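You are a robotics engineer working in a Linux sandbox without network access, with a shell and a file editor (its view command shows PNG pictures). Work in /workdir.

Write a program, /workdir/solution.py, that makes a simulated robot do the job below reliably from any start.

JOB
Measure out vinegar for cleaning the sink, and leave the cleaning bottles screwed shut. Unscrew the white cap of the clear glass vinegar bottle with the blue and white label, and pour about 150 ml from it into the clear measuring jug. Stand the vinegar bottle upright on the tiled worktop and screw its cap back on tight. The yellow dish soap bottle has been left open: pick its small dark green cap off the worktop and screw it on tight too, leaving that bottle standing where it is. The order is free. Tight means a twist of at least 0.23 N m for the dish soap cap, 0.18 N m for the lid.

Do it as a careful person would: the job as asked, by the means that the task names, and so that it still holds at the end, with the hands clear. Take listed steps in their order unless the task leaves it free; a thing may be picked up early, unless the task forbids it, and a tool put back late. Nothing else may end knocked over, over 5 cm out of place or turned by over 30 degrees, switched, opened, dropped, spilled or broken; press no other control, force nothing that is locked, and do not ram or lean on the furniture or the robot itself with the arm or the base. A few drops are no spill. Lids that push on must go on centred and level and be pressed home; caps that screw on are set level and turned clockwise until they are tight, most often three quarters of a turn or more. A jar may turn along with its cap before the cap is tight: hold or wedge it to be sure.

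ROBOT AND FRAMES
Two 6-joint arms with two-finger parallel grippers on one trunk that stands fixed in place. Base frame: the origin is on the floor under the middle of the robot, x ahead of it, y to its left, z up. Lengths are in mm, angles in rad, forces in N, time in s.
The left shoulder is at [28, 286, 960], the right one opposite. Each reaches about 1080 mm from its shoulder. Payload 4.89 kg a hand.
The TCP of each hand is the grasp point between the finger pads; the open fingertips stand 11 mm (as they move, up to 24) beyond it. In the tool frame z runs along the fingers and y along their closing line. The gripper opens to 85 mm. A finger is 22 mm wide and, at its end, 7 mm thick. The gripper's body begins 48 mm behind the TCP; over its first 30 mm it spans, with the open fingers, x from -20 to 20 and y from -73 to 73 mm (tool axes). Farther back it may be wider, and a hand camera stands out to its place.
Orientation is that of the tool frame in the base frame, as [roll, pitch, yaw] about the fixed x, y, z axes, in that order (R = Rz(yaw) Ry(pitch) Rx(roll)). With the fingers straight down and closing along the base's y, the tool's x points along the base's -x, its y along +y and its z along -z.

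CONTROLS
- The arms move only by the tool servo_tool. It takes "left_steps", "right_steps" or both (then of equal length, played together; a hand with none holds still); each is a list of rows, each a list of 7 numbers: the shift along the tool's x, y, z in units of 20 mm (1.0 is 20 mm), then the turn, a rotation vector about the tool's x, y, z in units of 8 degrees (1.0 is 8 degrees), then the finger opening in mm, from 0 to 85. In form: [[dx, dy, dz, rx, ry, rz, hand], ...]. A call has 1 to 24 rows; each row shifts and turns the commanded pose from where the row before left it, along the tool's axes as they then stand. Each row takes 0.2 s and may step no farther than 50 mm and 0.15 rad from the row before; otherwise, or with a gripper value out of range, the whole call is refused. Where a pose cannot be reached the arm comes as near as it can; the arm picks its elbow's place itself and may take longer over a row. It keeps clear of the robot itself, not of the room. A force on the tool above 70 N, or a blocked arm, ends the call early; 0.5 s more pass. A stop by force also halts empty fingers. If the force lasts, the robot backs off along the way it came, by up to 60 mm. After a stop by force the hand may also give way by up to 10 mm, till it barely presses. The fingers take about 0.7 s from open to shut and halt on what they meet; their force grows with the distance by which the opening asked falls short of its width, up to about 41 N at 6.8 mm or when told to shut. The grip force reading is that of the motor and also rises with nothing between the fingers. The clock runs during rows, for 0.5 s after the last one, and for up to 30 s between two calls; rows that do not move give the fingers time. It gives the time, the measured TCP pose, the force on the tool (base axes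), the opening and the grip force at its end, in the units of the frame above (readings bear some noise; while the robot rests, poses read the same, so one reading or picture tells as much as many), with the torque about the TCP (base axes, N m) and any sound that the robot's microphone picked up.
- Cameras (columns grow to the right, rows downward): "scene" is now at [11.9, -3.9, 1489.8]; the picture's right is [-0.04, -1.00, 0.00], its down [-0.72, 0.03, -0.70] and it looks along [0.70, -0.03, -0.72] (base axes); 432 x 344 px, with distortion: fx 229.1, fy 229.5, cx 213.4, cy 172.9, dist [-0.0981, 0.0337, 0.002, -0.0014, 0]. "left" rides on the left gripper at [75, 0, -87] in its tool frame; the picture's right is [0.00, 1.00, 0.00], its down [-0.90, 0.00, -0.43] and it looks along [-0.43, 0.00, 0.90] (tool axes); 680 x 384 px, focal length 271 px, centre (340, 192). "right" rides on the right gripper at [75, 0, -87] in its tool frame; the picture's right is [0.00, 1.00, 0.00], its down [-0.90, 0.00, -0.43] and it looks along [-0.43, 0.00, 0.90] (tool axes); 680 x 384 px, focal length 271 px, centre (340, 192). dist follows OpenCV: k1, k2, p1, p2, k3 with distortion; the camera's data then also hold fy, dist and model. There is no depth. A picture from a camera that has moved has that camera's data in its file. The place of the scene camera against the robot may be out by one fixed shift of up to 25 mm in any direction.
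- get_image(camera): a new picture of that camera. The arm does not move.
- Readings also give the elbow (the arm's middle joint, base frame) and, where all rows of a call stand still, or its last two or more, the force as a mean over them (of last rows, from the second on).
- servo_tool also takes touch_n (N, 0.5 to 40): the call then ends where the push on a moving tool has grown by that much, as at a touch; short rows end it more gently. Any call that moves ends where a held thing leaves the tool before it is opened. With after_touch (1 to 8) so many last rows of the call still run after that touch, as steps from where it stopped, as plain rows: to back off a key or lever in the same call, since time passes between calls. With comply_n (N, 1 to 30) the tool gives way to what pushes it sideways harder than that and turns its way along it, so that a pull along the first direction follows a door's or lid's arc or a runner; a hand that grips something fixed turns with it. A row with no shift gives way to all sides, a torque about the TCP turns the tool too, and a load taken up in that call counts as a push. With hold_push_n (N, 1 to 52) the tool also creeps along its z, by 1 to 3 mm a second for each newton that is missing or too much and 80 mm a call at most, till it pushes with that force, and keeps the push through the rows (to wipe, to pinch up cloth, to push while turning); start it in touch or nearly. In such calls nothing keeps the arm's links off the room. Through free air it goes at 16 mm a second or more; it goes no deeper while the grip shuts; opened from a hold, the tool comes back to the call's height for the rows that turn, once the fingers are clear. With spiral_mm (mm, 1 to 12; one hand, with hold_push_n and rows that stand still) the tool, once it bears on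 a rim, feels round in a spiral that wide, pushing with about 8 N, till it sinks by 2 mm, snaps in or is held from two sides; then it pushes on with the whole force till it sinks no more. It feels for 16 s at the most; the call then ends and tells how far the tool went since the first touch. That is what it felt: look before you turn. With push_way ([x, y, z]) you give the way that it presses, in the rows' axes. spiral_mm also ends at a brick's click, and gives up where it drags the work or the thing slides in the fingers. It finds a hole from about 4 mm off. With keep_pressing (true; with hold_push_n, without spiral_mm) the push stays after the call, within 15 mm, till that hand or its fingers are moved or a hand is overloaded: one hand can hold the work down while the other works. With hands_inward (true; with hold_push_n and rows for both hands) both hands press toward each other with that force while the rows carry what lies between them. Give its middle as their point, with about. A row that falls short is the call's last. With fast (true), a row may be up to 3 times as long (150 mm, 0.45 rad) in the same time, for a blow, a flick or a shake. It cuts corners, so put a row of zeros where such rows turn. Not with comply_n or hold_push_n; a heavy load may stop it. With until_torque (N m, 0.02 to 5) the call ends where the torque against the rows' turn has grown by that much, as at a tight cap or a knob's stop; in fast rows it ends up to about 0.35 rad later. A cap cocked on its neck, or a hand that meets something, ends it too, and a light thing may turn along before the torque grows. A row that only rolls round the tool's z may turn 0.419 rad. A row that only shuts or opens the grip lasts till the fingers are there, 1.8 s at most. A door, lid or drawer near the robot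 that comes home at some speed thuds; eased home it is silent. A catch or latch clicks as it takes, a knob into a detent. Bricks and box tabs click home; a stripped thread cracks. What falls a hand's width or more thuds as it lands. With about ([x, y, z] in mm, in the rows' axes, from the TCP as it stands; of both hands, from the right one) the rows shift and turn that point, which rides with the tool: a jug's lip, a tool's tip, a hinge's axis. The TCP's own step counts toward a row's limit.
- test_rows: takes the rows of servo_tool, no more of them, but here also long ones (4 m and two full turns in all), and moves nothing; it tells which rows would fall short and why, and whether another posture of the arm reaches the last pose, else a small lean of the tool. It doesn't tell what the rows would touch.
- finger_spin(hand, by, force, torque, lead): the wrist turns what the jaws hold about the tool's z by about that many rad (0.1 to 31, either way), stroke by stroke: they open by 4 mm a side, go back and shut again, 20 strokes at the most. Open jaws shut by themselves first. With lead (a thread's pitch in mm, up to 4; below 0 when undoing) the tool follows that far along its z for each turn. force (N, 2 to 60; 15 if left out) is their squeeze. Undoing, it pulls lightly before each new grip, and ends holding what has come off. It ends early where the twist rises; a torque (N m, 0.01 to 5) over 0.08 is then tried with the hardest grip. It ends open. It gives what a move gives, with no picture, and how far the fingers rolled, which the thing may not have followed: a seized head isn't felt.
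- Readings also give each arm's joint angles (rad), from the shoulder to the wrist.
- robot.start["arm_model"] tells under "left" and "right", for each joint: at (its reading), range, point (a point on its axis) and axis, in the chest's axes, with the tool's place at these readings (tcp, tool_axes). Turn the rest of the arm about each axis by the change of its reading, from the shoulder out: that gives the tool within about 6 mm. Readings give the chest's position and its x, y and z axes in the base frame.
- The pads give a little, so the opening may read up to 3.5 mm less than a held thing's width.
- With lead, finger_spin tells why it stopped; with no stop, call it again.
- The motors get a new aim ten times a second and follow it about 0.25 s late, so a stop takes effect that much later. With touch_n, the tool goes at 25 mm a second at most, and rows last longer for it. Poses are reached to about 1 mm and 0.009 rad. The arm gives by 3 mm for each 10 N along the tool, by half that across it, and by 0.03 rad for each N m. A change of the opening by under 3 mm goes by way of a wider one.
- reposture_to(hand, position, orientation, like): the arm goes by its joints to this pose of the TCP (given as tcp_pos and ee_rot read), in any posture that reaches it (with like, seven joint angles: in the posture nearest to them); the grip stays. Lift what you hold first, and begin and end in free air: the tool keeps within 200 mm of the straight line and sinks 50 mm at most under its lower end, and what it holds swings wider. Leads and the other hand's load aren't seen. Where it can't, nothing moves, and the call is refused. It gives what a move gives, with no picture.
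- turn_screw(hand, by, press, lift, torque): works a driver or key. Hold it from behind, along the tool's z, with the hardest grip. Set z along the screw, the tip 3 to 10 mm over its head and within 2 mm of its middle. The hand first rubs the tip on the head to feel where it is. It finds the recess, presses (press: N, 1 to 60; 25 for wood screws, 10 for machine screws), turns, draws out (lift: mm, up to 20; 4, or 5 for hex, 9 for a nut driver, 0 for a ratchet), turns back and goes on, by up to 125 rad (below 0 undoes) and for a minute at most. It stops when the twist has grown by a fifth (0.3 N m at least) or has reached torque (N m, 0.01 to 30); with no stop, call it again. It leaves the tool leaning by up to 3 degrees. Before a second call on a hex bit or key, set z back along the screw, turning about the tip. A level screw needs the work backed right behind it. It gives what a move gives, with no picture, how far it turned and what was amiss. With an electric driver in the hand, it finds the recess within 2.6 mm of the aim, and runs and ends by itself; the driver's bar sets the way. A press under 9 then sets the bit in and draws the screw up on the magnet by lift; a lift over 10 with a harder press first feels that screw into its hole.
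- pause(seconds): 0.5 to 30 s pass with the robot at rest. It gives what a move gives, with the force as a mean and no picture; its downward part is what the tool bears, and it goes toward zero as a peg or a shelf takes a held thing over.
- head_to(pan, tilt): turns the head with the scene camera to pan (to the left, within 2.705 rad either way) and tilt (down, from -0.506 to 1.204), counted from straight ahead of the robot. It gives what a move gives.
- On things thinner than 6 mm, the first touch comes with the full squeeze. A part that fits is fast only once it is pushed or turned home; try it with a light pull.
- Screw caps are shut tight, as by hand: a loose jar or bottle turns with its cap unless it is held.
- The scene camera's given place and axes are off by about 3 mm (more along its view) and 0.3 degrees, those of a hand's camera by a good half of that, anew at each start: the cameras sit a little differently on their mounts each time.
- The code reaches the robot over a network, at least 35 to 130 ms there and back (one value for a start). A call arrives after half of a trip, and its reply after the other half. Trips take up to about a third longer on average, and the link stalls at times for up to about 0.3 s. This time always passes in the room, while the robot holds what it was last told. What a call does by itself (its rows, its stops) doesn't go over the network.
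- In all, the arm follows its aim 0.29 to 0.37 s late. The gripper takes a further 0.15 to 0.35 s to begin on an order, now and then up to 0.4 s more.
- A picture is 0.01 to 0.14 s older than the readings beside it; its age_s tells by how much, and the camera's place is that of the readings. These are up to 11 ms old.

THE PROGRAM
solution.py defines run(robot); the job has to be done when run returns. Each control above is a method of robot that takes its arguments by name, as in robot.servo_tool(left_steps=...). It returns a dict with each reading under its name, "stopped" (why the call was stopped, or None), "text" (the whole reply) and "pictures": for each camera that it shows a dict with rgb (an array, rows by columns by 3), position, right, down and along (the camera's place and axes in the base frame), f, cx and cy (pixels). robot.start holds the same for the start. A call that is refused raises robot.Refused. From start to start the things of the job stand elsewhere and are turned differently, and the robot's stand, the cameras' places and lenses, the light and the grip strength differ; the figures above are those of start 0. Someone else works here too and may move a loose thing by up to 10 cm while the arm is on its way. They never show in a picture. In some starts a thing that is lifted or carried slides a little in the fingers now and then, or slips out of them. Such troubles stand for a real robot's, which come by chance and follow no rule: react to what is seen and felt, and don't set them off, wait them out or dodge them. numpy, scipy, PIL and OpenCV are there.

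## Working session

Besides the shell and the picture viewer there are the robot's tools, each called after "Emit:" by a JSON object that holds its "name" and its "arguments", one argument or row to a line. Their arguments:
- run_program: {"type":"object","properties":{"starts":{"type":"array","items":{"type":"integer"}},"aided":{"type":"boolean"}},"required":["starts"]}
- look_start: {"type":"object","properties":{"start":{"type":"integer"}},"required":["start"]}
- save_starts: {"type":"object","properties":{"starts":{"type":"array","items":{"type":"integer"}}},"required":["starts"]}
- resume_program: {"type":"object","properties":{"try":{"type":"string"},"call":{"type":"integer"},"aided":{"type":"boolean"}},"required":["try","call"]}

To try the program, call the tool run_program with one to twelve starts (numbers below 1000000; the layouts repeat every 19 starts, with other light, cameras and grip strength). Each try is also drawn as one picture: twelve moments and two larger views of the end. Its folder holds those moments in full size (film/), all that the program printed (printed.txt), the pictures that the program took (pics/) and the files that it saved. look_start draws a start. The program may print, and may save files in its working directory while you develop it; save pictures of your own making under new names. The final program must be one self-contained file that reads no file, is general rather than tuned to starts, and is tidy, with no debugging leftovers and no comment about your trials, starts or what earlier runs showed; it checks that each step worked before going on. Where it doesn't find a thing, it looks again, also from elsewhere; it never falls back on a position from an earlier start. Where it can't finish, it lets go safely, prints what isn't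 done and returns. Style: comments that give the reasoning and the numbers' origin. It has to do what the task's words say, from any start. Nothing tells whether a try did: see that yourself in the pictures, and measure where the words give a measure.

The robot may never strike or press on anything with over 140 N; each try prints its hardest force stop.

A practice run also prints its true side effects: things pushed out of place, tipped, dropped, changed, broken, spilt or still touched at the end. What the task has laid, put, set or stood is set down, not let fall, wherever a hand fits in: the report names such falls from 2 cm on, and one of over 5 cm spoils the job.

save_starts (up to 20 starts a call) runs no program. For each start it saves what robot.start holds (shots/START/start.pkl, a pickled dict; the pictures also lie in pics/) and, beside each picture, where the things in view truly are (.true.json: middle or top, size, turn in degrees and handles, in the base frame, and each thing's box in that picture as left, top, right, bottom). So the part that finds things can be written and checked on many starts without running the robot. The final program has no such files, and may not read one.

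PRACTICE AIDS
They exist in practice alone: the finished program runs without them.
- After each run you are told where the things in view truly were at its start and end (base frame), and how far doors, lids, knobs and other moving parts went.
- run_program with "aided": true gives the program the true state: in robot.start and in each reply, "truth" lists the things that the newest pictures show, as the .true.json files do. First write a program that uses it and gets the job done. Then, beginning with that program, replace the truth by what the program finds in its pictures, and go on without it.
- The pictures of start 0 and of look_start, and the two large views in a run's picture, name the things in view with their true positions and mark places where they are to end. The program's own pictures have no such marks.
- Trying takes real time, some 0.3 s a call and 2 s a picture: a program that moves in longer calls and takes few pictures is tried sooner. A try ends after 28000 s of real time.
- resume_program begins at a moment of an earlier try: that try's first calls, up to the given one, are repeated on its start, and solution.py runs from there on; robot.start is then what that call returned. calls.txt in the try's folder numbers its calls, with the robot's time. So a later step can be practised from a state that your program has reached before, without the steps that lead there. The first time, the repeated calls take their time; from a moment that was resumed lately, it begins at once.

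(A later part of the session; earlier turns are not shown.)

```bash
cd /workdir && sed -n 1,520p solution.py
```

```text
"""Pour 150 ml of vinegar into the measuring jug and leave both cleaning bottles screwed shut.

The right hand holds a bottle from the side, so that it cannot turn, while the left hand works its
cap from above. Things are found by matching their outlines in the hand cameras' pictures, and are
looked at again before each grasp. The amount poured is the weight that the bottle loses.

Lengths are in mm, angles in rad and forces in N, in the base frame unless a comment says
otherwise. A pose is (point, axes), with the tool's axes as columns; a place is (x, y).
"""
import math
from dataclasses import dataclass

import cv2
import numpy as np
from scipy.spatial.transform import Rotation

UP = np.array([0.0, 0.0, 1.0])
TOP = 903.0                      # height of the worktop; the things' heights count from it
CAP_HAND, BOTTLE_HAND = "left", "right"
OTHER = {"left": "right", "right": "left"}


class Trouble(Exception):
    """A step did not work out."""


class NoWay(Trouble):
    """An arm has no clear way to where it should go; it has not moved."""


# ---------------------------------------------------------------------------- geometry

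def rot(vector):
    return Rotation.from_rotvec(vector).as_matrix()


def rotvec(matrix):
    return Rotation.from_matrix(matrix).as_rotvec()


def arc_cos(cosine):
    return math.acos(min(1.0, max(-1.0, cosine)))


def heading(angle):
    return np.array([math.cos(angle), math.sin(angle), 0.0])


def above(place, height):
    """The point so high over a place on the worktop."""
    return np.array([place[0], place[1], TOP + height])


def apart(a, b):
    return math.hypot(a[0] - b[0], a[1] - b[1])


def side_axes(azimuth, dip):
    """Tool axes with the fingers along an azimuth, dipped below level, and the camera on top."""
    z = heading(azimuth) * math.cos(dip) - UP * math.sin(dip)
    x = heading(azimuth) * math.sin(dip) + UP * math.cos(dip)
    return np.column_stack([x, np.cross(z, x), z])


def down_axes(yaw, lean=0.0):
    """Tool axes with the fingers down, the camera facing along yaw, leaning that way by lean."""
    return rot(UP * yaw) @ rot([0.0, -lean, 0.0]) @ np.diag([-1.0, 1.0, -1.0])


def between(a, b, step, turn):
    """Poses (point, axes) from a, left out, to b, at most step mm and turn rad apart."""
    shift, swing = b[0] - a[0], rotvec(a[1].T @ b[1])
    n = max(1, math.ceil(np.linalg.norm(shift) / step), math.ceil(np.linalg.norm(swing) / turn))
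    return [(a[0] + shift * i / n, a[1] @ rot(swing * i / n)) for i in range(1, n + 1)]


def shifted(pose, shift):
    return pose[0] + shift, pose[1]


# ---------------------------------------------------------------------------- the arms

# Link lengths as robot.start["arm_model"] gives them.
UPPER_ARM, FOREARM, WRIST_ASIDE, WRIST_LINK, WRIST_TO_TCP = 425.0, 392.0, 134.0, 100.0, 242.0
CAMERA_IN_TOOL = np.array([75.0, 0.0, -87.0])
ARM_BASE = {"left": np.array([60.0, 420.0, 960.0]), "right": np.array([60.0, -420.0, 960.0])}


@dataclass
class Posture:
    """An arm at a pose or, if that is not in reach, about as near to it as the arm comes."""
    in_reach: bool
    joints: list
    elbow: np.ndarray
    wrist: np.ndarray
    inward: np.ndarray      # the axis of shoulder and elbow, pointing toward the trunk


def solve_arm(hand, pose):
    """The posture for a pose.

    The elbow is always up. The bottle hand works with its wrist flipped, so that the forearm
    lies above a level gripper and not below it, where the worktop is.
    """
    point, axes = pose
    side = 1.0 if hand == "right" else -1.0
    flip = -1.0 if hand == BOTTLE_HAND else 1.0
    along = axes[:, 2]
    centre = point - WRIST_TO_TCP * along - ARM_BASE[hand]
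    radius = max(WRIST_ASIDE, math.hypot(centre[0], centre[1]))
    swing = math.atan2(centre[1], centre[0]) - side * math.asin(WRIST_ASIDE / radius)
    out, inward = heading(swing), side * heading(swing + math.pi / 2)
    nod = math.atan2(-flip * along @ out, -flip * along[2])
    link = out * math.cos(nod) - UP * math.sin(nod)
    wrist = centre - WRIST_LINK * link
    far, high = wrist @ out, wrist[2]
    bend = arc_cos((far ** 2 + high ** 2 - UPPER_ARM ** 2 - FOREARM ** 2) / (2 * UPPER_ARM * FOREARM))
    lift = math.atan2(far, high) - math.atan2(FOREARM * math.sin(bend), UPPER_ARM + FOREARM * math.cos(bend))
    pitch = (lift + bend - nod + 1.3) % (2 * math.pi) - 1.3
    yaw = arc_cos(along @ inward)
    roll = side * math.atan2(link @ axes[:, 1], -link @ axes[:, 0])
    # The joints' ranges less a margin. Elbow and wrist also keep off their singular postures, and
    # the wrist's yaw keeps the camera off the forearm.
    in_reach = (radius > WRIST_ASIDE + 40 and -1.5 < lift < 1.8 and 0.2 < bend < 2.75
                and -1.08 < pitch < 4.6 and 0.3 < yaw < 2.55 and abs(roll) < 2.98)
    elbow = UPPER_ARM * (out * math.sin(lift) + UP * math.cos(lift))
    return Posture(in_reach, [side * swing, lift, 0.0, bend, pitch, flip * yaw, roll],
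                   ARM_BASE[hand] + elbow, ARM_BASE[hand] + wrist, inward)


def reaches(hand, poses, spare=0.0):
    """Whether the arm reaches all the poses, with so many mm to spare."""
    outward = (pose[0] - ARM_BASE[hand] for pose in poses)
    return all(solve_arm(hand, shifted(pose, spare * way / np.linalg.norm(way))).in_reach
               for pose, way in zip(poses, outward))


def chain(a, b, radius, n):
    """n balls (x, y, z, radius) from a to b."""
    balls = np.full((n, 4), float(radius))
    balls[:, :3] = a + np.arange(n)[:, None] / max(1, n - 1) * (b - a)
    return balls


def gripper_balls(opening):
    """Balls round the gripper's body, knuckles, fingers and camera, from their given sizes, in the tool's frame."""
    finger, knuckle = opening / 2 + 4.0, 35.0 + opening / 5
    return np.vstack([
        chain(np.array([0, 0, -262.0]), np.array([0, 0, -105.0]), 44, 6),
        chain(np.array([0, -knuckle, -62]), np.array([0, knuckle, -62]), 24, 5),
        [[0, s * (finger + aside), z, 12] for s in (-1, 1) for aside, z in ((0, 6), (2, -12), (9, -32))],
        [[80, 0, -103, 33]]])


def placed(balls, pose):
    """Balls that ride with the tool, in the base frame."""
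    return np.column_stack([pose[0] + balls[:, :3] @ pose[1].T, balls[:, 3]])


def arm_balls(hand, pose, opening):
    """Balls round a whole arm. The links' radii and side offsets are measured from pictures."""
    posture = solve_arm(hand, pose)
    elbow, wrist, inward = posture.elbow, posture.wrist, posture.inward
    centre = pose[0] - WRIST_TO_TCP * pose[1][:, 2]
    return np.vstack([
        chain(ARM_BASE[hand] + 138 * inward, elbow + 138 * inward, 60, 8),
        chain(elbow + 155 * inward, elbow, 66, 4),
        chain(elbow + 7 * inward, wrist - 127 * inward, 48, 12),
        chain(wrist - 145 * inward, wrist, 46, 5),
        chain(wrist + 0.2 * (wrist - centre), centre, 46, 4),
        placed(gripper_balls(opening), pose)])


def rolled_down(point, roll):
    """The cap hand's pose, fingers down at a point, with its last joint at roll."""
    reach = point - ARM_BASE[CAP_HAND]
    radius = max(WRIST_ASIDE, math.hypot(reach[0], reach[1]))
    return point, down_axes(math.atan2(reach[1], reach[0]) + math.asin(WRIST_ASIDE / radius) + roll)


def gap_to_posts(balls, posts):
    """The least distance from balls to upright cylinders (x, y, radius, z of the top)."""
    if len(posts) == 0:
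        return math.inf
    posts = np.asarray(posts, float)
    aside = np.linalg.norm(balls[:, None, :2] - posts[:, :2], axis=2) - posts[:, 2]
    over = balls[:, 2:3] - posts[:, 3]
    outside = np.hypot(np.maximum(aside, 0), np.maximum(over, 0))
    return (outside + np.minimum(np.maximum(aside, over), 0) - balls[:, 3:]).min()


def gap_between(a, b):
    """The least distance between the balls of two arms, less the 15 mm that the robot itself insists on."""
    return (np.linalg.norm(a[:, None, :3] - b[:, :3], axis=2) - a[:, 3:] - b[:, 3]).min() - 15.0


def hidden(eye, points, balls):
    """Which of the points lie behind a ball, seen from eye."""
    rays, centres = points - eye, balls[:, :3] - eye
    far = np.linalg.norm(rays, axis=1)[:, None]
    along = rays @ centres.T / far
    aside = (centres ** 2).sum(axis=1) - along ** 2
    return ((aside < balls[:, 3] ** 2) & (along > 0) & (along < far)).any(axis=1)


# ---------------------------------------------------------------------------- the things

# Colours are taken from logarithms, as (brightness, red - green, green - blue, teal), so that
# exposure and colour cast drop out of a difference. A cue weighs the step from outside an outline
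# to inside it; its weights are about one over the step that the thing makes.
PLAIN = (0, 0, 0, 0)
BRIGHTER, DARKER = (6, 0, 0, 0), (-6, 0, 0, 0)
GREYER = (0, -12, -12, 0)        # glass and label against the reddish tiles
LESS_RED = (0, -12, 0, 0)
YELLOWER = (0, 0, 3, 0)
GREENER = (0, 0, 0, 4)


def wall(low, high, n, cue=PLAIN):
    """n samples on either flank of a round wall from low to high, each given as (radius, height).

    A sample is (radius, height, slope, flank, angle from the side that faces the camera, cue).
    """
    slope = (high[0] - low[0]) / (high[1] - low[1])
    heights = low[1] + (np.arange(n) + 0.5) / n * (high[1] - low[1])
    return [(low[0] + slope * (z - low[1]), z, slope, flank, 0.0, *cue) for z in heights for flank in (-1, 1)]


def arc(radius, height, n, cue=PLAIN, span=2.8, middle=0.0):
    """n samples on a level circle, by default on its half that faces the camera."""
    return [(radius, height, 0.0, 0, middle + span * ((i + 0.5) / n - 0.5), *cue) for i in range(n)]


def far_arc(radius, height, n, cue=PLAIN, span=3.3):
    return arc(radius, height, n, cue, span, math.pi)


@dataclass(frozen=True, eq=False)
class Thing:
    """A round thing of the job. All sizes are measured from pictures."""
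    name: str
    height: float
    width: float
    hull: tuple      # (radius, height) of upright cylinders that enclose it
    outline: list
    sure: float      # a match this good is the thing: midway between its own and the clutter's


@dataclass(frozen=True, eq=False)
class Cap(Thing):
    gripped: list    # what the fingers leave in sight of its outline
    hollow: list     # its inner rim and floor, which show if it lies upside down
    depth: float     # how far it sinks over the neck before the thread begins
    torque: float    # half as much again as the job asks: the wrist's reading has 0.03 N m of noise


@dataclass(frozen=True, eq=False)
class Bottle(Thing):
    cap: Cap
    open_top: list   # outlines for a close look from above
    shut_top: list


WHITE_CAP = Cap(
    "white cap", 18.0, 32.0, hull=((16, 18),), sure=0.42, depth=11.0, torque=0.29,
    outline=arc(16, 0, 8) + wall((16, 1), (16, 17), 2) + arc(15.3, 17.5, 8) + far_arc(15.7, 17.5, 14, LESS_RED),
    gripped=arc(16, 0.5, 14, span=2.2) + far_arc(15, 17, 14, span=2.4),
    hollow=arc(14.2, 18, 8, DARKER, span=2.0) + far_arc(13.5, 2, 8, span=2.0))
GREEN_CAP = Cap(
    "green cap", 16.0, 27.0, hull=((14, 16),), sure=0.48, depth=9.5, torque=0.345,
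    outline=arc(13.5, 0, 10, GREENER) + wall((13.5, 1), (13.5, 15), 2, GREENER) + far_arc(13, 15, 12, GREENER),
    gripped=arc(13.5, 0.5, 14, span=2.2) + far_arc(12.8, 15.5, 14, span=2.4),
    hollow=arc(11.7, 16, 8, DARKER, span=2.0) + far_arc(11, 2, 8, span=2.0))
VINEGAR = Bottle(
    "vinegar bottle", 233.0, 66.0, hull=((34, 150), (26, 185), (17, 237)), sure=0.31, cap=WHITE_CAP,
    outline=(arc(32, 2, 10, GREYER) + wall((33, 5), (33, 120), 12, GREYER)     # foot and label
             + arc(33, 120, 6) + far_arc(30, 122, 6)                           # the label's blue top line
             + wall((32, 135), (14, 190), 5)                                   # shoulder
             + arc(16, 214, 4, BRIGHTER) + wall((16, 215), (16, 235), 2, BRIGHTER)
             + far_arc(15, 235, 6, BRIGHTER)),                                 # white cap
    open_top=(arc(16, 215, 14, BRIGHTER, span=3.2) + arc(13.5, 218, 14, DARKER)    # white collar
              + arc(10.5, 232, 8, BRIGHTER) + far_arc(12.8, 232, 14)),             # glass rim
    shut_top=arc(16, 214, 12) + wall((16, 214), (16, 233), 4) + arc(15.3, 235, 8) + far_arc(15.3, 234, 20))
SOAP = Bottle(
    "dish soap bottle", 186.0, 60.0, hull=((31, 145), (15, 190)), sure=0.38, cap=GREEN_CAP,
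    outline=(arc(29.5, 1, 8) + wall((30, 5), (30, 110), 8)
             + arc(30, 40, 6, BRIGHTER, span=2.2) + arc(30, 110, 8, YELLOWER, span=2.4)    # white label
             + wall((29, 125), (12, 158), 4, YELLOWER) + wall((10.5, 168), (10.5, 186), 2, YELLOWER)),
    open_top=arc(8.2, 186, 24, DARKER, span=2 * math.pi) + far_arc(10.3, 186, 12, YELLOWER),
    shut_top=[(radius, 173 + height, *rest) for radius, height, *rest in GREEN_CAP.outline])
JUG = Thing(
    "measuring jug", 145.0, 120.0, hull=((60, 145),), sure=0.3,
    outline=(arc(48.5, 1, 14, GREYER) + far_arc(48, 3, 12) + wall((49, 5), (59, 144), 10, GREYER)
             + arc(59, 144, 12) + far_arc(59, 145, 16, GREYER)))
THREAD_PITCH = 3.0               # the usual pitch of such bottle caps
# Straight edges (from, to) on the left of a jug whose handle points along x: the handle's upright
# and level bars, and the spout's flank.
JUG_EDGES = (((95, 8, 40), (95, 8, 120)), ((92, 10, 132), (64, 10, 132)), ((-48, 34, 145), (-74, 3, 143)))


# ---------------------------------------------------------------------------- seeing

class View:
    """A hand camera's picture, ready for matching outlines; balls cover the robot in it."""

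    def __init__(self, picture, balls, eye_shift):
        self.eye = np.array(picture["position"], float) + eye_shift
        self.axes = np.array([picture["right"], picture["down"], picture["along"]], float)
        self.focal = picture["f"]
        self.middle = np.array([picture["cx"], picture["cy"]]) - 0.5      # pixel 0 spans 0 to 1
        # The offset of 20 keeps the logarithm from swelling the grain in the shadows.
        red, green, blue = cv2.split(np.log(cv2.GaussianBlur(np.float32(picture["rgb"]), (0, 0), 0.8) + 20))
        self.colour = cv2.merge([(red + green + blue) / 3, red - green, green - blue,
                                 green - red - abs(green - blue)])
        # Edges as (cos, sin) of twice their normal's angle, so that either polarity counts and
        # clutter averages out. Slopes under 3 % a pixel, about the grain, count less.
        dx, dy = (cv2.Sobel(self.colour, -1, *order, scale=1 / 8) * np.float32([1, 2, 2, 0])
                  for order in ((1, 0), (0, 1)))
        xx, yy, xy = (dx * dx).sum(axis=2), (dy * dy).sum(axis=2), (dx * dy).sum(axis=2)
        power = xx + yy + 0.03 ** 2
        self.edges = cv2.GaussianBlur(cv2.merge([(xx - yy) / power, 2 * xy / power]), (0, 0), 0.8)
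        # What the robot covers, tested at every fourth pixel, and the picture's border tell nothing.
        rows, columns = red.shape
        v, u = np.mgrid[1.5:rows:4, 1.5:columns:4]
        rays = np.dstack([u - self.middle[0], v - self.middle[1], np.full(u.shape, self.focal)]) @ self.axes
        covered = hidden(self.eye, self.eye + 10 * rays.reshape(-1, 3), balls).reshape(u.shape)
        self.free = cv2.resize(np.float32(~covered), (columns, rows))
        self.free[:3] = self.free[-3:] = self.free[:, :3] = self.free[:, -3:] = 0

    def pixels(self, points):
        seen = (points - self.eye) @ self.axes.T
        return np.float32(self.middle + self.focal * seen[..., :2] / np.maximum(seen[..., 2:], 1.0))

    def along(self, points, tangents, cues, real=True):
        """Sums over curves (rows of points) that have their inside on the left: of the samples
        in sight, of their edges, of the samples with a cue, and of their cues."""
        def sample(layer, pixels):
            return cv2.remap(layer, pixels, None, cv2.INTER_LINEAR)

        at = self.pixels(points)
        way = self.pixels(points + tangents) - at
        out = way[..., ::-1] * np.float32([-1, 1]) / (np.linalg.norm(way, axis=2, keepdims=True) + 1e-6)
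        edges = sample(self.edges, at)
        edge = edges[..., 0] * (out[..., 0] ** 2 - out[..., 1] ** 2) + edges[..., 1] * 2 * out.prod(axis=2)
        step = sample(self.colour, at - 2 * out) - sample(self.colour, at + 2 * out)
        seen = sample(self.free, at) * real
        terms = 1, edge, np.any(cues, axis=-1), np.tanh((step * cues).sum(axis=2))
        return np.array([(seen * term).sum(axis=1) for term in terms]) / points.shape[1]

    def round_thing(self, outline, feet):
        """The same sums for an upright round thing with the middle of its foot at each of feet."""
        outline = np.array(outline)
        (radius, height, slope, flank, angle), cues = outline.T[:5], outline[:, 5:]
        x, y, z = (self.eye - feet).T[..., None]
        # A line of sight grazes a cone at the angle with this cosine.
        grazing = (radius + slope * (z - height)) / (np.hypot(x, y) + 1e-6)
        angle = np.arctan2(y, x) + angle + flank * np.arccos(np.clip(grazing, -1, 1))
        cos, sin, level = np.cos(angle), np.sin(angle), flank == 0
        points = feet[:, None] + np.dstack(np.broadcast_arrays(radius * cos, radius * sin, height))
        tangents = np.dstack(np.broadcast_arrays(
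            flank * slope * cos - level * sin, flank * slope * sin + level * cos, flank))
        return self.along(points, tangents, cues, level | (abs(grazing) < 1))


def merit(sums, strict=False):
    """How well curves match, up to 1, from the views' sums.

    It is the mean edge; a quarter of a curve or more counts as blank, so that a glimpse can't win.
    Unless strict, it loses little where colours tell nothing, as in an overexposed picture.
    """
    seen, edge, cued, cue = sum(sums)
    agreement = (cue + 1e-6) / (cued + 1e-6)
    share = 0.2 + agreement if strict else 0.8 + agreement / 2
    return edge / (np.maximum(seen, 0.5) + 0.25) * np.clip(share, 0, 1)


def match(views, outline, feet, strict=False):
    return np.concatenate([merit([view.round_thing(outline, some) for view in views], strict)
                           for some in np.array_split(feet, 1 + len(feet) // 4000)])


def in_sight(views, thing, place):
    """Whether the views would show about half of a thing at a place, enough to tell if it is there."""
    return sum(view.round_thing(thing.outline, above(place, 0)[None])[0, 0] for view in views) > 0.45


def lattice(low, high, step):
    """Points on the worktop between two corners."""
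    x, y = np.mgrid[low[0]:high[0]:step, low[1]:high[1]:step]
    return np.column_stack([x.ravel(), y.ravel(), np.full(x.size, TOP)])


def best_near(views, outline, place, reach, step, strict=False):
    """(merit, place) of an outline's best match within reach of a place."""
    feet = lattice(place - reach, place + reach + step / 2, step)
    merits = match(views, outline, feet, strict)
    return merits.max(), feet[merits.argmax(), :2]


def best_among(views, outline, feet):
    """The same among coarse feet, of which the four best that lie apart are refined."""
    merits, peaks = match(views, outline, feet), []
    for _ in range(4):
        peak = feet[merits.argmax()]
        peaks.append(best_near(views, outline, peak[:2], 5.0, 0.5))
        merits[np.linalg.norm(feet - peak, axis=1) < 12] = -1
    return max(peaks, key=lambda p: p[0])


def find_handle(views, place):
    """The azimuth of the jug's handle, or None unless one side beats all others by a quarter."""
    azimuths = np.radians(np.arange(0, 360, 1.5))
    turns = Rotation.from_rotvec(np.outer(-azimuths, UP)).as_matrix()
    edges = [np.linspace(a, b, 6) for a, b in JUG_EDGES]
    edges += [edge[::-1] * [1, -1, 1] for edge in edges]
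    points = above(place, 0) + np.vstack(edges) @ turns
    tangents = np.vstack([np.gradient(edge, axis=0) for edge in edges]) @ turns
    merits = merit(view.along(points, tangents, GREYER) for view in views)
    best = azimuths[merits.argmax()]
    rival = merits[np.cos(azimuths - best) < math.cos(0.4)].max()
    return best if merits.max() > max(0.12, 1.25 * rival) else None


def find_worktop(views):
    """(x of the worktop's front edge, y of its left end), or None.

    They are the outermost straight lines at which reddish tiles meet grey. At the front that is
    the lower edge of the tiled face, 60 mm down.
    """
    def outermost(points, tangent):
        merits = merit([view.along(points, np.array(tangent), GREYER) for view in views], strict=True)
        return points[np.argmax(merits > 0.6 * merits.max()), 0] if merits.max() > 0.2 else None

    x, y = np.mgrid[250.0:750:2, -400.0:500:10]
    front = outermost(np.dstack([x, y, np.full(x.shape, TOP - 60)]), (0, 1, 0))
    if front is None:
        return None
    y, x = np.mgrid[1000.0:350:-2, front[0] + 20:front[0] + 260:5]
    end = outermost(np.dstack([x, y, np.full(x.shape, TOP)]), (1, 0, 0))
    return None if end is None else (front[0], end[1])


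# ---------------------------------------------------------------------------- driving the robot

class Hands:
    """The robot's controls in terms of poses in the base frame."""

    def __init__(self, robot):
        self.robot = robot
        self.reading = dict(robot.start)
        self.opening = {"left": 85.0, "right": 85.0}
        # Rows go on from the commanded pose, not from the measured one, so it is kept here.
        self.aim = {hand: self.pose(hand) for hand in self.opening}

    def call(self, control, **arguments):
        reply = getattr(self.robot, control)(**arguments)
        self.reading.update(reply)
        return reply

    def pose(self, hand):
        return (np.array(self.reading[hand + "_tcp_pos"], float),
                Rotation.from_euler("xyz", self.reading[hand + "_ee_rot"]).as_matrix())

    def width(self, hand):
        return self.reading[hand + "_grip_width"]

    def roll(self, hand):
        return self.reading[hand + "_joint angles"][-1]

    def weigh(self, hand, seconds):
        """The weight that the hand bears, in N; its noise is about 0.14 / sqrt(seconds)."""
        return -self.call("pause", seconds=seconds)[hand + "_mean force"][2]

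    def follow(self, hand, poses, **options):
        """Go through poses, one a row. Returns why the robot stopped early, or None."""
        for first in range(0, len(poses), 24):
            rows, (point, axes) = [], self.aim[hand]
            for next_point, next_axes in poses[first:first + 24]:
                shift = axes.T @ (next_point - point) / 20.0
                swing = rotvec(axes.T @ next_axes) / math.radians(8.0)
                rows.append([*shift.tolist(), *swing.tolist(), self.opening[hand]])
                point, axes = next_point, next_axes
            reply = self.call("servo_tool", **{hand + "_steps": rows}, **options)
            # A row that falls short ends the call too, without counting as a stop.
            stopped = reply["stopped"] or ("a row fell short" if "out of reach" in reply["text"] else None)
            self.aim[hand] = self.pose(hand) if stopped or "hold_push_n" in options else (point, axes)
            if stopped:
                return stopped
        return None

    def line(self, hand, pose, step=35.0, turn=0.13, **options):
        """Go straight to a pose; two rows at rest let the arm, 0.3 s late, catch up."""
        return self.follow(hand, between(self.aim[hand], pose, step, turn) + [pose] * 2, **options)

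    def centre(self, hand, pose):
        """Work off the joints' play of about 1 mm by the measured pose."""
        for _ in range(4):
            point, axes = self.pose(hand)
            miss, swing = pose[0] - point, rotvec(pose[1] @ axes.T)
            if math.hypot(miss[0], miss[1]) < 0.6 and np.linalg.norm(swing) < 0.01:
                break
            aim = self.aim[hand]
            self.line(hand, (aim[0] + 0.7 * miss, rot(0.7 * swing) @ aim[1]))

    def grip(self, hand, opening):
        """Set the fingers; the second row lets them settle, as they may begin up to 0.75 s late."""
        self.opening[hand] = float(opening)
        self.follow(hand, [self.aim[hand]])
        self.follow(hand, [self.aim[hand]])

    def spin(self, hand, **arguments):
        stopped = self.call("finger_spin", hand=hand, **arguments)["stopped"]
        self.aim[hand] = self.pose(hand)
        return stopped or ""

    def reposture(self, hand, pose):
        self.call("reposture_to", hand=hand, position=pose[0].tolist(), like=solve_arm(hand, pose).joints,
                  orientation=Rotation.from_matrix(pose[1]).as_euler("xyz").tolist())
        self.aim[hand] = self.pose(hand)
```

```bash
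cd /workdir && sed -n 520,1000p solution.py
```

```text
# ---------------------------------------------------------------------------- planning

GRIP_HEIGHT = 82.0      # both bottles are straight here, and the wrist clears the worktop
STAND_OFF = 110.0       # the bottle hand comes down this far short of a bottle and looks again
CAP_OPENING = 55.0      # leaves 11 mm or more on either side of a cap
HOVER = 60.0            # at this height the cap hand and its cap pass over another cap
LOOK_RISE = 75.0        # from this high over a bottle's mouth, a held cap does not hide it
OVER_ALL = 290.0        # at this height the cap hand is clear of all that stands there
STEEPEST = 102.0        # degrees of tilt; by then the bottle would be nearly empty
SAFE_GAP, AMPLE_GAP = 8.0, 35.0
SPARE_REACH = 10.0      # a closer look may show a thing this much farther off
BARE_DEPTH = 250.0      # the crockery begins this far behind the worktop's front edge
# Where the crockery, the kettle and the tall things at the back are, measured from pictures, as
# (distance from the front edge, height, length from the left end).
CLUTTER = ((275, 70, 2000), (300, 250, 270), (480, 290, 2000))
CUPBOARD_DEPTH, CUPBOARD_Z = 365.0, 1435.0   # the wall cupboard's handles and underside


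def skimming_height(axes):
    """The TCP's height at which nearly shut fingertips, 24 mm beyond it and 22 mm wide, clear the worktop."""
    return 24 * abs(axes[2, 2]) + 11 * abs(axes[2, 0]) + 1.5


def ways_across(start, goal, levels, either_way):
    """Rows' poses of the ways from start to goal that cross between these heights: first the
    straight ones, then those that bow up or toward the robot. If either_way, also with the hand
    rolling the long way round, as it may have to, to stay in its joint's range."""
    for bow in ([0, 0, 0], [0, 0, 100], [-120, 0, 0], [-240, 0, 0]):
        for level in levels:
            a, b = ((np.array([*pose[0][:2], z]), pose[1]) for pose, z in zip((start, goal), level))
            halfway = a[1] @ rot(rotvec(a[1].T @ b[1]) / 2)
            for roll in (0.0, math.pi) if either_way else (0.0,):
                via = (a[0] + b[0]) / 2 + bow, rot(UP * roll) @ halfway
                # A row at rest at each corner keeps the arm from cutting it.
                yield [pose for leg in ((start, a), (a, via), (via, b), (b, goal))
                       for pose in between(*leg, 35.0, 0.13) + [leg[1]] * (leg[1] is not via)]


class Room:
    """What stands where, and which ways are free."""

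    def __init__(self, hands):
        self.hands = hands
        self.front = self.left_end = None     # x of the worktop's front edge, y of its left end
        self.places = {}                      # thing -> (x, y), for things that stand on the worktop
        self.handle = None                    # the azimuth of the jug's handle, once seen
        self.load = {"left": None, "right": None}   # balls round what a hand carries, in its frame

    def posts(self, without=()):
        """The things on the worktop, as upright cylinders."""
        posts = [(*place, radius, TOP + height) for thing, place in self.places.items()
                 if thing not in without for radius, height in thing.hull]
        if JUG in self.places and JUG not in without:
            # The handle stands out to 105 mm from the jug's axis and the spout, opposite, to 74.
            # As long as the handle is unseen, it may be on any side.
            sides = np.arange(12) * math.pi / 6 if self.handle is None else [self.handle]
            posts += [(*(self.places[JUG] + out * heading(a)[:2]), radius, TOP + height)
                      for a in sides for out, radius, height in ((83, 22, 135), (-54, 20, 145))]
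        return posts

    def balls(self, hand, pose=None, opening=None):
        """Balls round an arm and its load, as it stands now unless a pose is given."""
        pose = self.hands.aim[hand] if pose is None else pose
        balls = arm_balls(hand, pose, self.hands.width(hand) if opening is None else opening)
        return balls if self.load[hand] is None else np.vstack([balls, placed(self.load[hand], pose)])

    def gap(self, hand, poses, without=(), opening=None, alone=False, shy=False):
        """The least clearance of an arm over some poses; minus infinity if one is out of reach.

        If alone, the other arm does not count. If shy, the places of the clutter do.
        """
        if not reaches(hand, poses):
            return -math.inf
        balls = np.vstack([self.balls(hand, pose, opening) for pose in poses])
        gap = gap_to_posts(balls, self.posts(without))
        if not alone:
            gap = min(gap, gap_between(balls, self.balls(OTHER[hand])))
        if self.front is not None:
            x, y, z, radius = balls.T
            boxes = [[self.left_end - y], [self.front + CUPBOARD_DEPTH - x, CUPBOARD_Z - z]]
            boxes += [[self.front + depth - x, z - TOP - height, self.left_end - length - y]
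                      for depth, height, length in CLUTTER if shy]
            gap = min(gap, np.min([np.linalg.norm(np.maximum(box, 0), axis=0) - radius for box in boxes]))
        return gap

    def route(self, hand, goal, without=(), alone=False):
        """Rows' poses to a goal: up, across and down, as low as is amply clear, else the clearest."""
        start = self.hands.aim[hand]
        ends, shy_ends = (self.gap(hand, [start, goal], without, alone=alone, shy=shy) for shy in (False, True))
        shy = shy_ends >= min(ends, SAFE_GAP)
        ends = shy_ends if shy else ends
        low, high = sorted((start[0][2], goal[0][2]))
        levels = [(start[0][2], goal[0][2]), (high, high), (low, low)]
        levels += [(z, z) for z in (1120.0, 1200.0, 1260.0, 1320.0) if z > low]
        if not shy:      # one end lies among the crockery, so the way across has to be high
            levels = [level for level in levels if min(level) >= min(high, TOP + OVER_ALL)]
        best_gap, best = min(SAFE_GAP, ends - 3), None
        for poses in ways_across(start, goal, levels, either_way=hand == CAP_HAND):
            gap = self.gap(hand, poses, without, alone=alone, shy=shy)
            if AMPLE_GAP > gap > ends - 3:      # no way is wider than its ends, so the rest of it decides
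                rest = [p for p in poses if min(np.linalg.norm(p[0] - end[0]) for end in (start, goal)) > 80]
                gap = self.gap(hand, rest, without, alone=alone, shy=shy) if rest else AMPLE_GAP
            if gap >= AMPLE_GAP:
                return poses
            if gap > best_gap:
                best_gap, best = gap, poses
        if best is None:
            raise NoWay(f"no clear way for the {hand} arm")
        return best

    def bare_spots(self, near):
        """Spots on the worktop's front strip, where no crockery is; the nearest first."""
        return sorted((np.array([self.front + depth, y]) for depth in np.arange(90.0, BARE_DEPTH - 50, 35.0)
                       for y in np.arange(-200.0, self.left_end - 230, 35.0)), key=lambda spot: apart(spot, near))

    def waiting_poses(self, balls):
        """Poses of the cap hand clear of some balls: high up at the worktop's left end or, with a
        cap in it, low over a bare spot, as one would hold a small thing that can roll."""
        points = [above((self.front + depth, self.left_end - aside), height) for depth in (150, 70, -60, -160)
                  for aside in (240, 340) for height in (320, 390, 460)]
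        if self.load[CAP_HAND] is not None:
            points = [above(spot, HOVER) for spot in self.bare_spots(self.hands.aim[CAP_HAND][0])[::3]] + points
        poses = []
        for pose in (rolled_down(point, 0.0) for point in points):
            gap = self.gap(CAP_HAND, [pose], shy=True)
            if gap > SAFE_GAP:
                poses.append((min(gap + 20, gap_between(self.balls(CAP_HAND, pose), balls), 50.0), pose))
        return [pose for gap, pose in sorted(poses, key=lambda p: -p[0]) if gap > SAFE_GAP]

    def lookouts(self, place, radius, height):
        """Poses of the cap hand that face a thing: first by how freely they see it, then steep and near."""
        target = above(place, height / 2)
        points = np.array([above(place, z) + radius * heading(a) for z in (0, height) for a in range(6)])
        hiding = np.vstack([self.balls(BOTTLE_HAND)] + [
            chain(above(spot, 30), above(spot, thing.height - 50), thing.width / 2, 4)
            for thing, spot in self.places.items() if thing in (VINEGAR, SOAP) and apart(spot, place) > 30])
        poses = []
        for yaw in np.arange(-2.4, 1.0, 0.3):
            for lean in (0.35, 0.65, 0.95):
                for distance in (260.0, 340.0):
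                    axes = down_axes(yaw, lean)
                    pose = target - distance * axes[:, 2], axes
                    if self.gap(CAP_HAND, [pose], shy=True) > AMPLE_GAP:
                        merit = -hidden(pose[0] + axes @ CAMERA_IN_TOOL, points, hiding).mean()
                        # From full stretch the arm could not rise over things on its way back.
                        merit += 0.1 * reaches(CAP_HAND, [pose], spare=50)
                        poses.append((merit - 0.1 * lean - distance / 2000, pose))
        return [pose for _, pose in sorted(poses, key=lambda p: -p[0])]

    @staticmethod
    def way_in(place, azimuth, dip):
        """The bottle hand's poses over its stand-off, at it, and round a bottle."""
        grasp = above(place, GRIP_HEIGHT), side_axes(azimuth, dip)
        stand_off = shifted(grasp, -STAND_OFF * heading(azimuth) + 20 * UP)
        return shifted(stand_off, 200 * UP - 30 * heading(azimuth)), stand_off, grasp

    def way_in_poses(self, place, azimuth, dip):
        over, stand_off, grasp = self.way_in(place, azimuth, dip)
        return [over] + between(over, stand_off, 70, 1) + between(stand_off, grasp, 40, 1)

    def side_grasps(self, bottle, without=()):
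        """(merit, gap, azimuth, dip) of the free ways to a bottle, the best first.

        Given room, an azimuth near 0.5 rad is best: the wrist is then in the middle of its range.
        """
        ways = []
        for dip in (0.2, 0.05):         # nearly level, the arm reaches 30 mm farther
            for azimuth in np.arange(-0.5, 1.75, 0.05):
                poses = self.way_in_poses(self.places[bottle], azimuth, dip)
                gap = self.gap(BOTTLE_HAND, poses, (bottle, *without), 85.0, alone=True)
                if gap > 0:             # the hand goes in by touch
                    merit = min(gap, 50.0) - 15 * abs(azimuth - 0.5) + 30 * dip
                    ways.append((merit + 15 * reaches(BOTTLE_HAND, poses, SPARE_REACH), gap, azimuth, dip))
        return sorted(ways, reverse=True)

    def way_down(self, place, cap, lean=0.0):
        """(gap, axes) for the cap hand to go straight down to the worktop, rolled as little as may be."""
        ways = []
        for roll in np.linspace(-2.6, 2.6, 17):
            axes = rolled_down(above(place, 0), roll)[1] @ rot([0.0, lean, 0.0])
            poses = [(above(place, z), axes) for z in np.linspace(skimming_height(axes), OVER_ALL, 6)]
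            gap, shy_gap = (min(AMPLE_GAP, self.gap(CAP_HAND, poses, (cap,), CAP_OPENING, shy=shy))
                            for shy in (False, True))
            ways.append((gap + shy_gap / 4 - abs(roll), gap, axes))
        return max(ways, key=lambda way: way[0])[1:]

    def cap_place(self, cap, lean, keep_free, for_turning):
        """(place, axes) to lay the held cap down at: the nearest spot with a hand's room all round."""
        posts = self.posts(without=(cap,)) + [(*place, VINEGAR.width / 2) for place in keep_free]
        best_gap, best = SAFE_GAP, None
        for spot in self.bare_spots(self.hands.aim[CAP_HAND][0]):
            gap = min([(apart(spot, post) - post[2] - 45.0) / 2 for post in posts] + [AMPLE_GAP])
            if gap > best_gap and not (for_turning and self.turning_yaw(spot, cap) is None):
                ways = [self.way_down(spot, cap, some) for some in dict.fromkeys((lean, 0.0))]
                gap = min([gap] + [way[0] for way in ways])
                if gap > best_gap:
                    best_gap, best = gap, (spot, ways[0][1])
        if best is None:
            raise NoWay(f"there is no room to lay the {cap.name} down")
        return best

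    @staticmethod
    def quarter_turn(place, yaw, heights):
        """The cap hand's poses that tip a cap by 90 degrees about its middle, which is at the
        first of the heights before and at the second after.

        The hand leans from 50 degrees with its camera up to 40 with it down. On the way the cap
        is lifted by 10 mm, so that its corners clear the worktop.
        """
        axes = [down_axes(yaw, lean) for lean in np.radians(np.linspace(-50, 40, 14))]
        middle = sum(end[2] * (height - skimming_height(end)) for end, height in zip((axes[0], axes[-1]), heights))
        poses = [(above(place, z) - a @ middle, a) for z, a in zip(np.linspace(*heights, len(axes)), axes)]
        return poses[:1] + [shifted(pose, 10 * UP) for pose in poses] + poses[-1:]

    def turning_yaw(self, place, cap):
        """A yaw at which the cap hand can turn a cap over at a place, or None."""
        if place[0] > self.front + 60:
            for yaw in sorted(np.arange(-3.0, 3.1, 0.25), key=abs):
                poses = self.quarter_turn(place, yaw, (cap.width / 2,) * 2)[::3]
                poses += [shifted(poses[end], rise * UP) for end in (0, -1) for rise in (100, 200)]
                if self.gap(CAP_HAND, poses, (cap,), CAP_OPENING, shy=True) > 20:
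                    return yaw
        return None

    def cap_hand_gap(self, place, spare_reach):
        """The cap hand's clearance while it looks at and turns the vinegar bottle's cap at a place."""
        poses = [rolled_down(above(place, VINEGAR.height + rise), roll)
                 for rise in (10.0, LOOK_RISE) for roll in (-2.4, -0.8, 0.8, 2.4)]
        if not reaches(CAP_HAND, poses, spare_reach):
            return -math.inf
        return self.gap(CAP_HAND, poses, (VINEGAR,), 50.0, alone=True)

    def later_ways(self):
        """For the soap bottle and each loose cap, the ways to it as (worth in mm of room, balls)."""
        choices = []
        if SOAP in self.places:
            # Far round to the left, the wrist comes near its singular posture.
            choices.append([(gap - 40 * max(0.0, azimuth - 1.0), BOTTLE_HAND, 85.0,
                             self.way_in_poses(self.places[SOAP], azimuth, dip))
                            for _, gap, azimuth, dip in self.side_grasps(SOAP, without=(VINEGAR,))])
        for cap in {WHITE_CAP, GREEN_CAP} & self.places.keys():
            ways = [[rolled_down(above(self.places[cap], 25), roll)] for roll in (-2.4, -0.8, 0.8, 2.4)]
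            choices.append([(0.0, CAP_HAND, CAP_OPENING, poses) for poses in ways
                            if self.gap(CAP_HAND, poses, (cap, VINEGAR), CAP_OPENING, alone=True) > SAFE_GAP])
        return [[(worth + max(0.0, AMPLE_GAP - max(way[0] for way in ways)),
                  np.vstack([arm_balls(hand, pose, opening) for pose in poses]))
                 for worth, hand, opening, poses in ways] for ways in choices if ways]

    def vinegar_place(self, near, dip):
        """(place, azimuth) to stand the vinegar bottle at, as near to a given place as may be.

        Both hands have to get at it there, and it should leave a way to each later target free.
        """
        later_ways, others = self.later_ways(), self.posts(without=(VINEGAR,))
        best_gap, best = SAFE_GAP, None
        for spot in [near] * bool(near[0] > self.front + 70) + self.bare_spots(near):
            hull = [(*spot, radius, TOP + height) for radius, height in VINEGAR.hull]
            # 90 mm round its axis leave room for a gripper at it or at its neighbour.
            gap = min([apart(spot, post) - post[2] - 90.0 for post in others] + [AMPLE_GAP])
            for ways in later_ways:
                if gap > best_gap:
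                    left = max(min(worth, gap_to_posts(balls, hull) - 10) for worth, balls in ways)
                    gap = min(gap, max(left, SAFE_GAP + 1))      # at worst, it has to stand somewhere
            if gap > best_gap:
                gap = min(gap, self.cap_hand_gap(spot, 2 * SPARE_REACH))
            for azimuth in (0.5, 0.7, 0.3, 0.9, 0.1, 1.1, -0.1):
                if gap > best_gap:
                    poses = self.way_in_poses(spot, azimuth, dip)
                    lifted = shifted(poses[-1], 130 * UP)
                    own = min(gap, self.gap(BOTTLE_HAND, poses + [lifted], (VINEGAR,), 85.0, alone=True))
                    if not reaches(BOTTLE_HAND, poses, SPARE_REACH):
                        own = min(own, 2 * SAFE_GAP)
                    if own > best_gap:
                        best_gap, best = own, (spot, azimuth)
        if best is None:
            raise NoWay("no free place for the vinegar bottle")
        return best

    @staticmethod
    def pouring_pose(jug, azimuth, side, tilt, mouth, upright):
        """The bottle hand's pose with the bottle tilted toward the jug (side 1: to the right).

        mouth is the bottle's mouth and upright its axes when standing, both in the tool's frame.
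        Level, the mouth is 42 mm over the rim, which the body (33 mm) then clears, and 15 mm
        short of the jug's axis, as the stream falls forward. Less tilted, it is higher, so that
        the bottle's foot stays over the rim.
        """
        lean = max(0.0, math.cos(tilt))
        axes = rot(heading(azimuth) * side * tilt) @ rot(UP * azimuth) @ upright.T
        back = side * heading(azimuth + math.pi / 2) * (15 + 130 * lean ** 3)
        return above(jug, JUG.height + 42 + 215 * lean) + back - axes @ mouth, axes

    def pouring_way(self, mouth, upright):
        """(azimuth, side) with the most room for the whole tilt."""
        ways = []
        for side in (1, -1):
            for azimuth in np.arange(-0.6, 1.3, 0.15):
                poses = [self.pouring_pose(self.places[JUG], azimuth, side, tilt, mouth, upright)
                         for tilt in np.linspace(0, math.radians(STEEPEST), 9)]
                gap = min(self.gap(BOTTLE_HAND, poses, (JUG,), alone=True),
                          self.gap(BOTTLE_HAND, poses, alone=True) + 45)
                # The bottle's foot stays over the worktop's bare front part.
                foot = poses[-1][0] + poses[-1][1] @ (mouth - VINEGAR.height * upright[:, 2])
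                deep = max(0.0, foot[0] - self.front - BARE_DEPTH)
                if gap > 20:
                    ways.append((min(gap, 50.0) - 10 * abs(azimuth - 0.2) + 5 * side - deep / 5, azimuth, side))
        if not ways:
            raise NoWay("no room to pour into the jug")
        return max(ways)[1:]


# ---------------------------------------------------------------------------- keeping track

MOVED = 15.0            # sightings of a thing that stands still differ by up to 10 mm


class Eyes:
    """Takes pictures and keeps the room's places up to date."""

    def __init__(self, hands, room):
        self.hands, self.room = hands, room
        self.mount_error = {"left": np.zeros(3), "right": np.zeros(3)}    # in the tool's frame

    def view(self, hand, masked=True, picture=None):
        """A view from a hand; unmasked for a close look, in which the fingers' balls would hide too much."""
        picture = picture or self.hands.call("get_image", camera=hand)["pictures"][hand]
        pose, balls = self.hands.pose(hand), [np.zeros((0, 4))]
        if masked:
            fingers = gripper_balls(self.hands.width(hand))
            balls += [placed(b, pose) for b in (fingers[fingers[:, 2] > -70], self.room.load[hand]) if b is not None]
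            balls.append(self.room.balls(OTHER[hand]))
        return View(picture, np.vstack(balls), pose[1] @ self.mount_error[hand])

    def locate(self, thing, views, anywhere=False, refine=True):
        """Seek a thing, near its last place if it has one, and note where it is. Tells if it was seen."""
        room = self.room
        last = room.places.get(thing)
        low, high = np.array([room.front, -650.0]), np.array([room.front + 450, room.left_end])
        if last is not None and not anywhere:      # someone may have moved it by 100 mm
            low, high = np.maximum(low, last - 125), np.minimum(high, last + 125)
        feet = lattice(low, high, 4.0)
        for other, place in room.places.items():
            if other is not thing:
                feet = feet[np.linalg.norm(feet[:, :2] - place, axis=1) > (thing.width + other.width) / 2 - 10]
        best, place = best_among(views, thing.outline, feet)
        stayed = last is not None and apart(place, last) < MOVED
        # A match where the thing last stood needs less proof, and one elsewhere needs more, unless
        # that place is seen to be empty.
        doubt = 0.75 if stayed else 1.0 if last is None or in_sight(views, thing, last) else 1.25
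        if best < doubt * thing.sure or not (stayed or in_sight(views, thing, place)):
            return False
        if refine or not stayed:
            room.places[thing] = place
        if thing is JUG and (room.handle is None or not stayed):
            room.handle = find_handle(views, place)
        return True

    def nothing_moved(self, views, without=()):
        """Update the places of whatever the views show elsewhere; tells if there was no such thing."""
        before = dict(self.room.places)
        for thing in before:
            if thing not in without:
                self.locate(thing, views, refine=False)
        return all(self.room.places[thing] is place for thing, place in before.items())

    def fit_top(self, bottle, views):
        """(whether it is open, its axis as each view has it) from close views of a bottle's top.

        Here and in the close looks below, the least merit is about half that of a true match.
        """
        for is_open, outline, least in ((True, bottle.open_top, 0.32), (False, bottle.shut_top, 0.22)):
            fits = [best_near([view], outline, self.room.places[bottle], 18.0, 1.0, is_open) for view in views]
            fits = [best_near([view], outline, place, 1.5, 0.25, is_open) for view, (_, place) in zip(views, fits)]
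            if np.mean([best for best, _ in fits]) > least and apart(fits[0][1], fits[-1][1]) < 20:
                return is_open, [place for _, place in fits]
        raise Trouble(f"the top of the {bottle.name} is not to be seen")

    def upside_down(self, cap, view):
        """Whether a close view shows the inside of a cap that lies on the worktop."""
        return best_near([view], cap.hollow, self.room.places[cap], 1.0, 0.5, strict=True)[0] > 0.25

    def cap_reach(self, cap, view):
        """How far the held cap's lower edge lies beyond the TCP; it may have slid along the fingers."""
        point, axes = self.hands.pose(CAP_HAND)
        reaches = np.arange(-2.0, 38.0, 0.5)
        merits = match([view], cap.gripped, point + np.outer(reaches, axes[:, 2]))
        if merits.max() < 0.2:
            raise Trouble(f"the {cap.name} does not sit straight in the fingers")
        return reaches[merits.argmax()]


# ---------------------------------------------------------------------------- the job

NEWTONS_PER_ML = 0.00987          # vinegar weighs 1.006 g a ml
WANTED_ML = 150.0
TOLERANCE_ML = 12.0               # three times the noise of the difference of two 30 s weighings
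LIGHT_TOUCH = 4.0                 # well over the 0.5 N of noise in the force reading
WOUND_UP = 2.7                    # a roll near the joint's end, which leaves most of a turn


class Job:
    """The bottle hand holds a bottle from the side while the cap hand works on it from above.

    Each task starts from what is known to be done, so it can be taken up again after trouble.
    """

    def __init__(self, robot):
        self.robot = robot
        self.hands = Hands(robot)
        self.room = Room(self.hands)
        self.eyes = Eyes(self.hands, self.room)
        self.cap = self.bottle = None     # what the hands hold
        self.dip = 0.0                    # of the grasp on the bottle
        self.taken_from = None            # where the vinegar bottle stood, while it is in the air
        self.not_tight = {SOAP}
        self.full_weight = None           # of the open vinegar bottle before pouring, N
        self.poured, self.tilt = 0.0, 0.0     # ml so far, and the steepest tilt so far in degrees

    # ------------------------------------------------------------------------ moving about

    def move(self, hand, pose, **options):
        """A straight move that must not meet anything."""
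        stopped = self.hands.line(hand, pose, **options)
        if stopped:
            raise Trouble(f"the {hand} arm was stopped: {stopped}")

    def go(self, hand, goal, without=(), then=()):
        """Go round things to a goal. The bottle hand has right of way, also for the poses in then."""
        poses = self.room.route(hand, goal, without, alone=hand == BOTTLE_HAND)
        if hand == BOTTLE_HAND:
            self.make_room([*poses, *then])
        stopped = self.hands.follow(hand, poses + [goal])
        if stopped:
            raise Trouble(f"the {hand} arm was stopped: {stopped}")

    def go_to_first(self, poses):
        """Send the cap hand to the first of the poses that it can get to; tells if there was one."""
        for pose in poses[:40]:
            try:
                self.go(CAP_HAND, pose)
                return True
            except NoWay:
                pass
        return False

    def make_room(self, poses, always=False):
        """Have the cap hand step aside from these poses of the bottle hand."""
        balls = np.vstack([self.room.balls(BOTTLE_HAND, pose) for pose in poses])
        if always or gap_between(balls, self.room.balls(CAP_HAND)) < AMPLE_GAP:
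            if not self.go_to_first(self.room.waiting_poses(balls)):
                raise NoWay(f"the {CAP_HAND} arm cannot step aside")

    def step_aside(self):
        self.make_room([self.hands.aim[BOTTLE_HAND]], always=True)

    def rise(self, height):
        """Take the cap hand straight up to a height over the worktop."""
        point, axes = self.hands.aim[CAP_HAND]
        self.move(CAP_HAND, (above(point, height), axes), step=12)

    def resting_pose(self):
        """The bottle hand's pose high over the front edge, whence it sees most of the worktop."""
        return np.array([self.room.front - 50, -230.0, 1270.0]), side_axes(-0.1, 0.5)

    # ------------------------------------------------------------------------ looking

    def survey(self):
        """Find the worktop and, in three views together, the things on it."""
        hands, room, eyes = self.hands, self.room, self.eyes
        at_start = [eyes.view(hand, picture=self.robot.start["pictures"][hand]) for hand in OTHER]
        # Both poses are near those of the start, and 180 mm higher than the tallest bottle.
        self.move(CAP_HAND, (np.array([420.0, 300.0, 1320.0]), down_axes(0.0, 0.3)))
        views = [eyes.view(CAP_HAND)]
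        self.move(BOTTLE_HAND, (np.array([340.0, -250.0, 1320.0]), down_axes(0.0)))
        worktop = find_worktop(at_start + views) or find_worktop(views + [eyes.view(BOTTLE_HAND)])
        if worktop is None:
            raise Trouble("the worktop's edges are not to be seen")
        room.front, room.left_end = worktop
        hands.reposture(BOTTLE_HAND, self.resting_pose())
```

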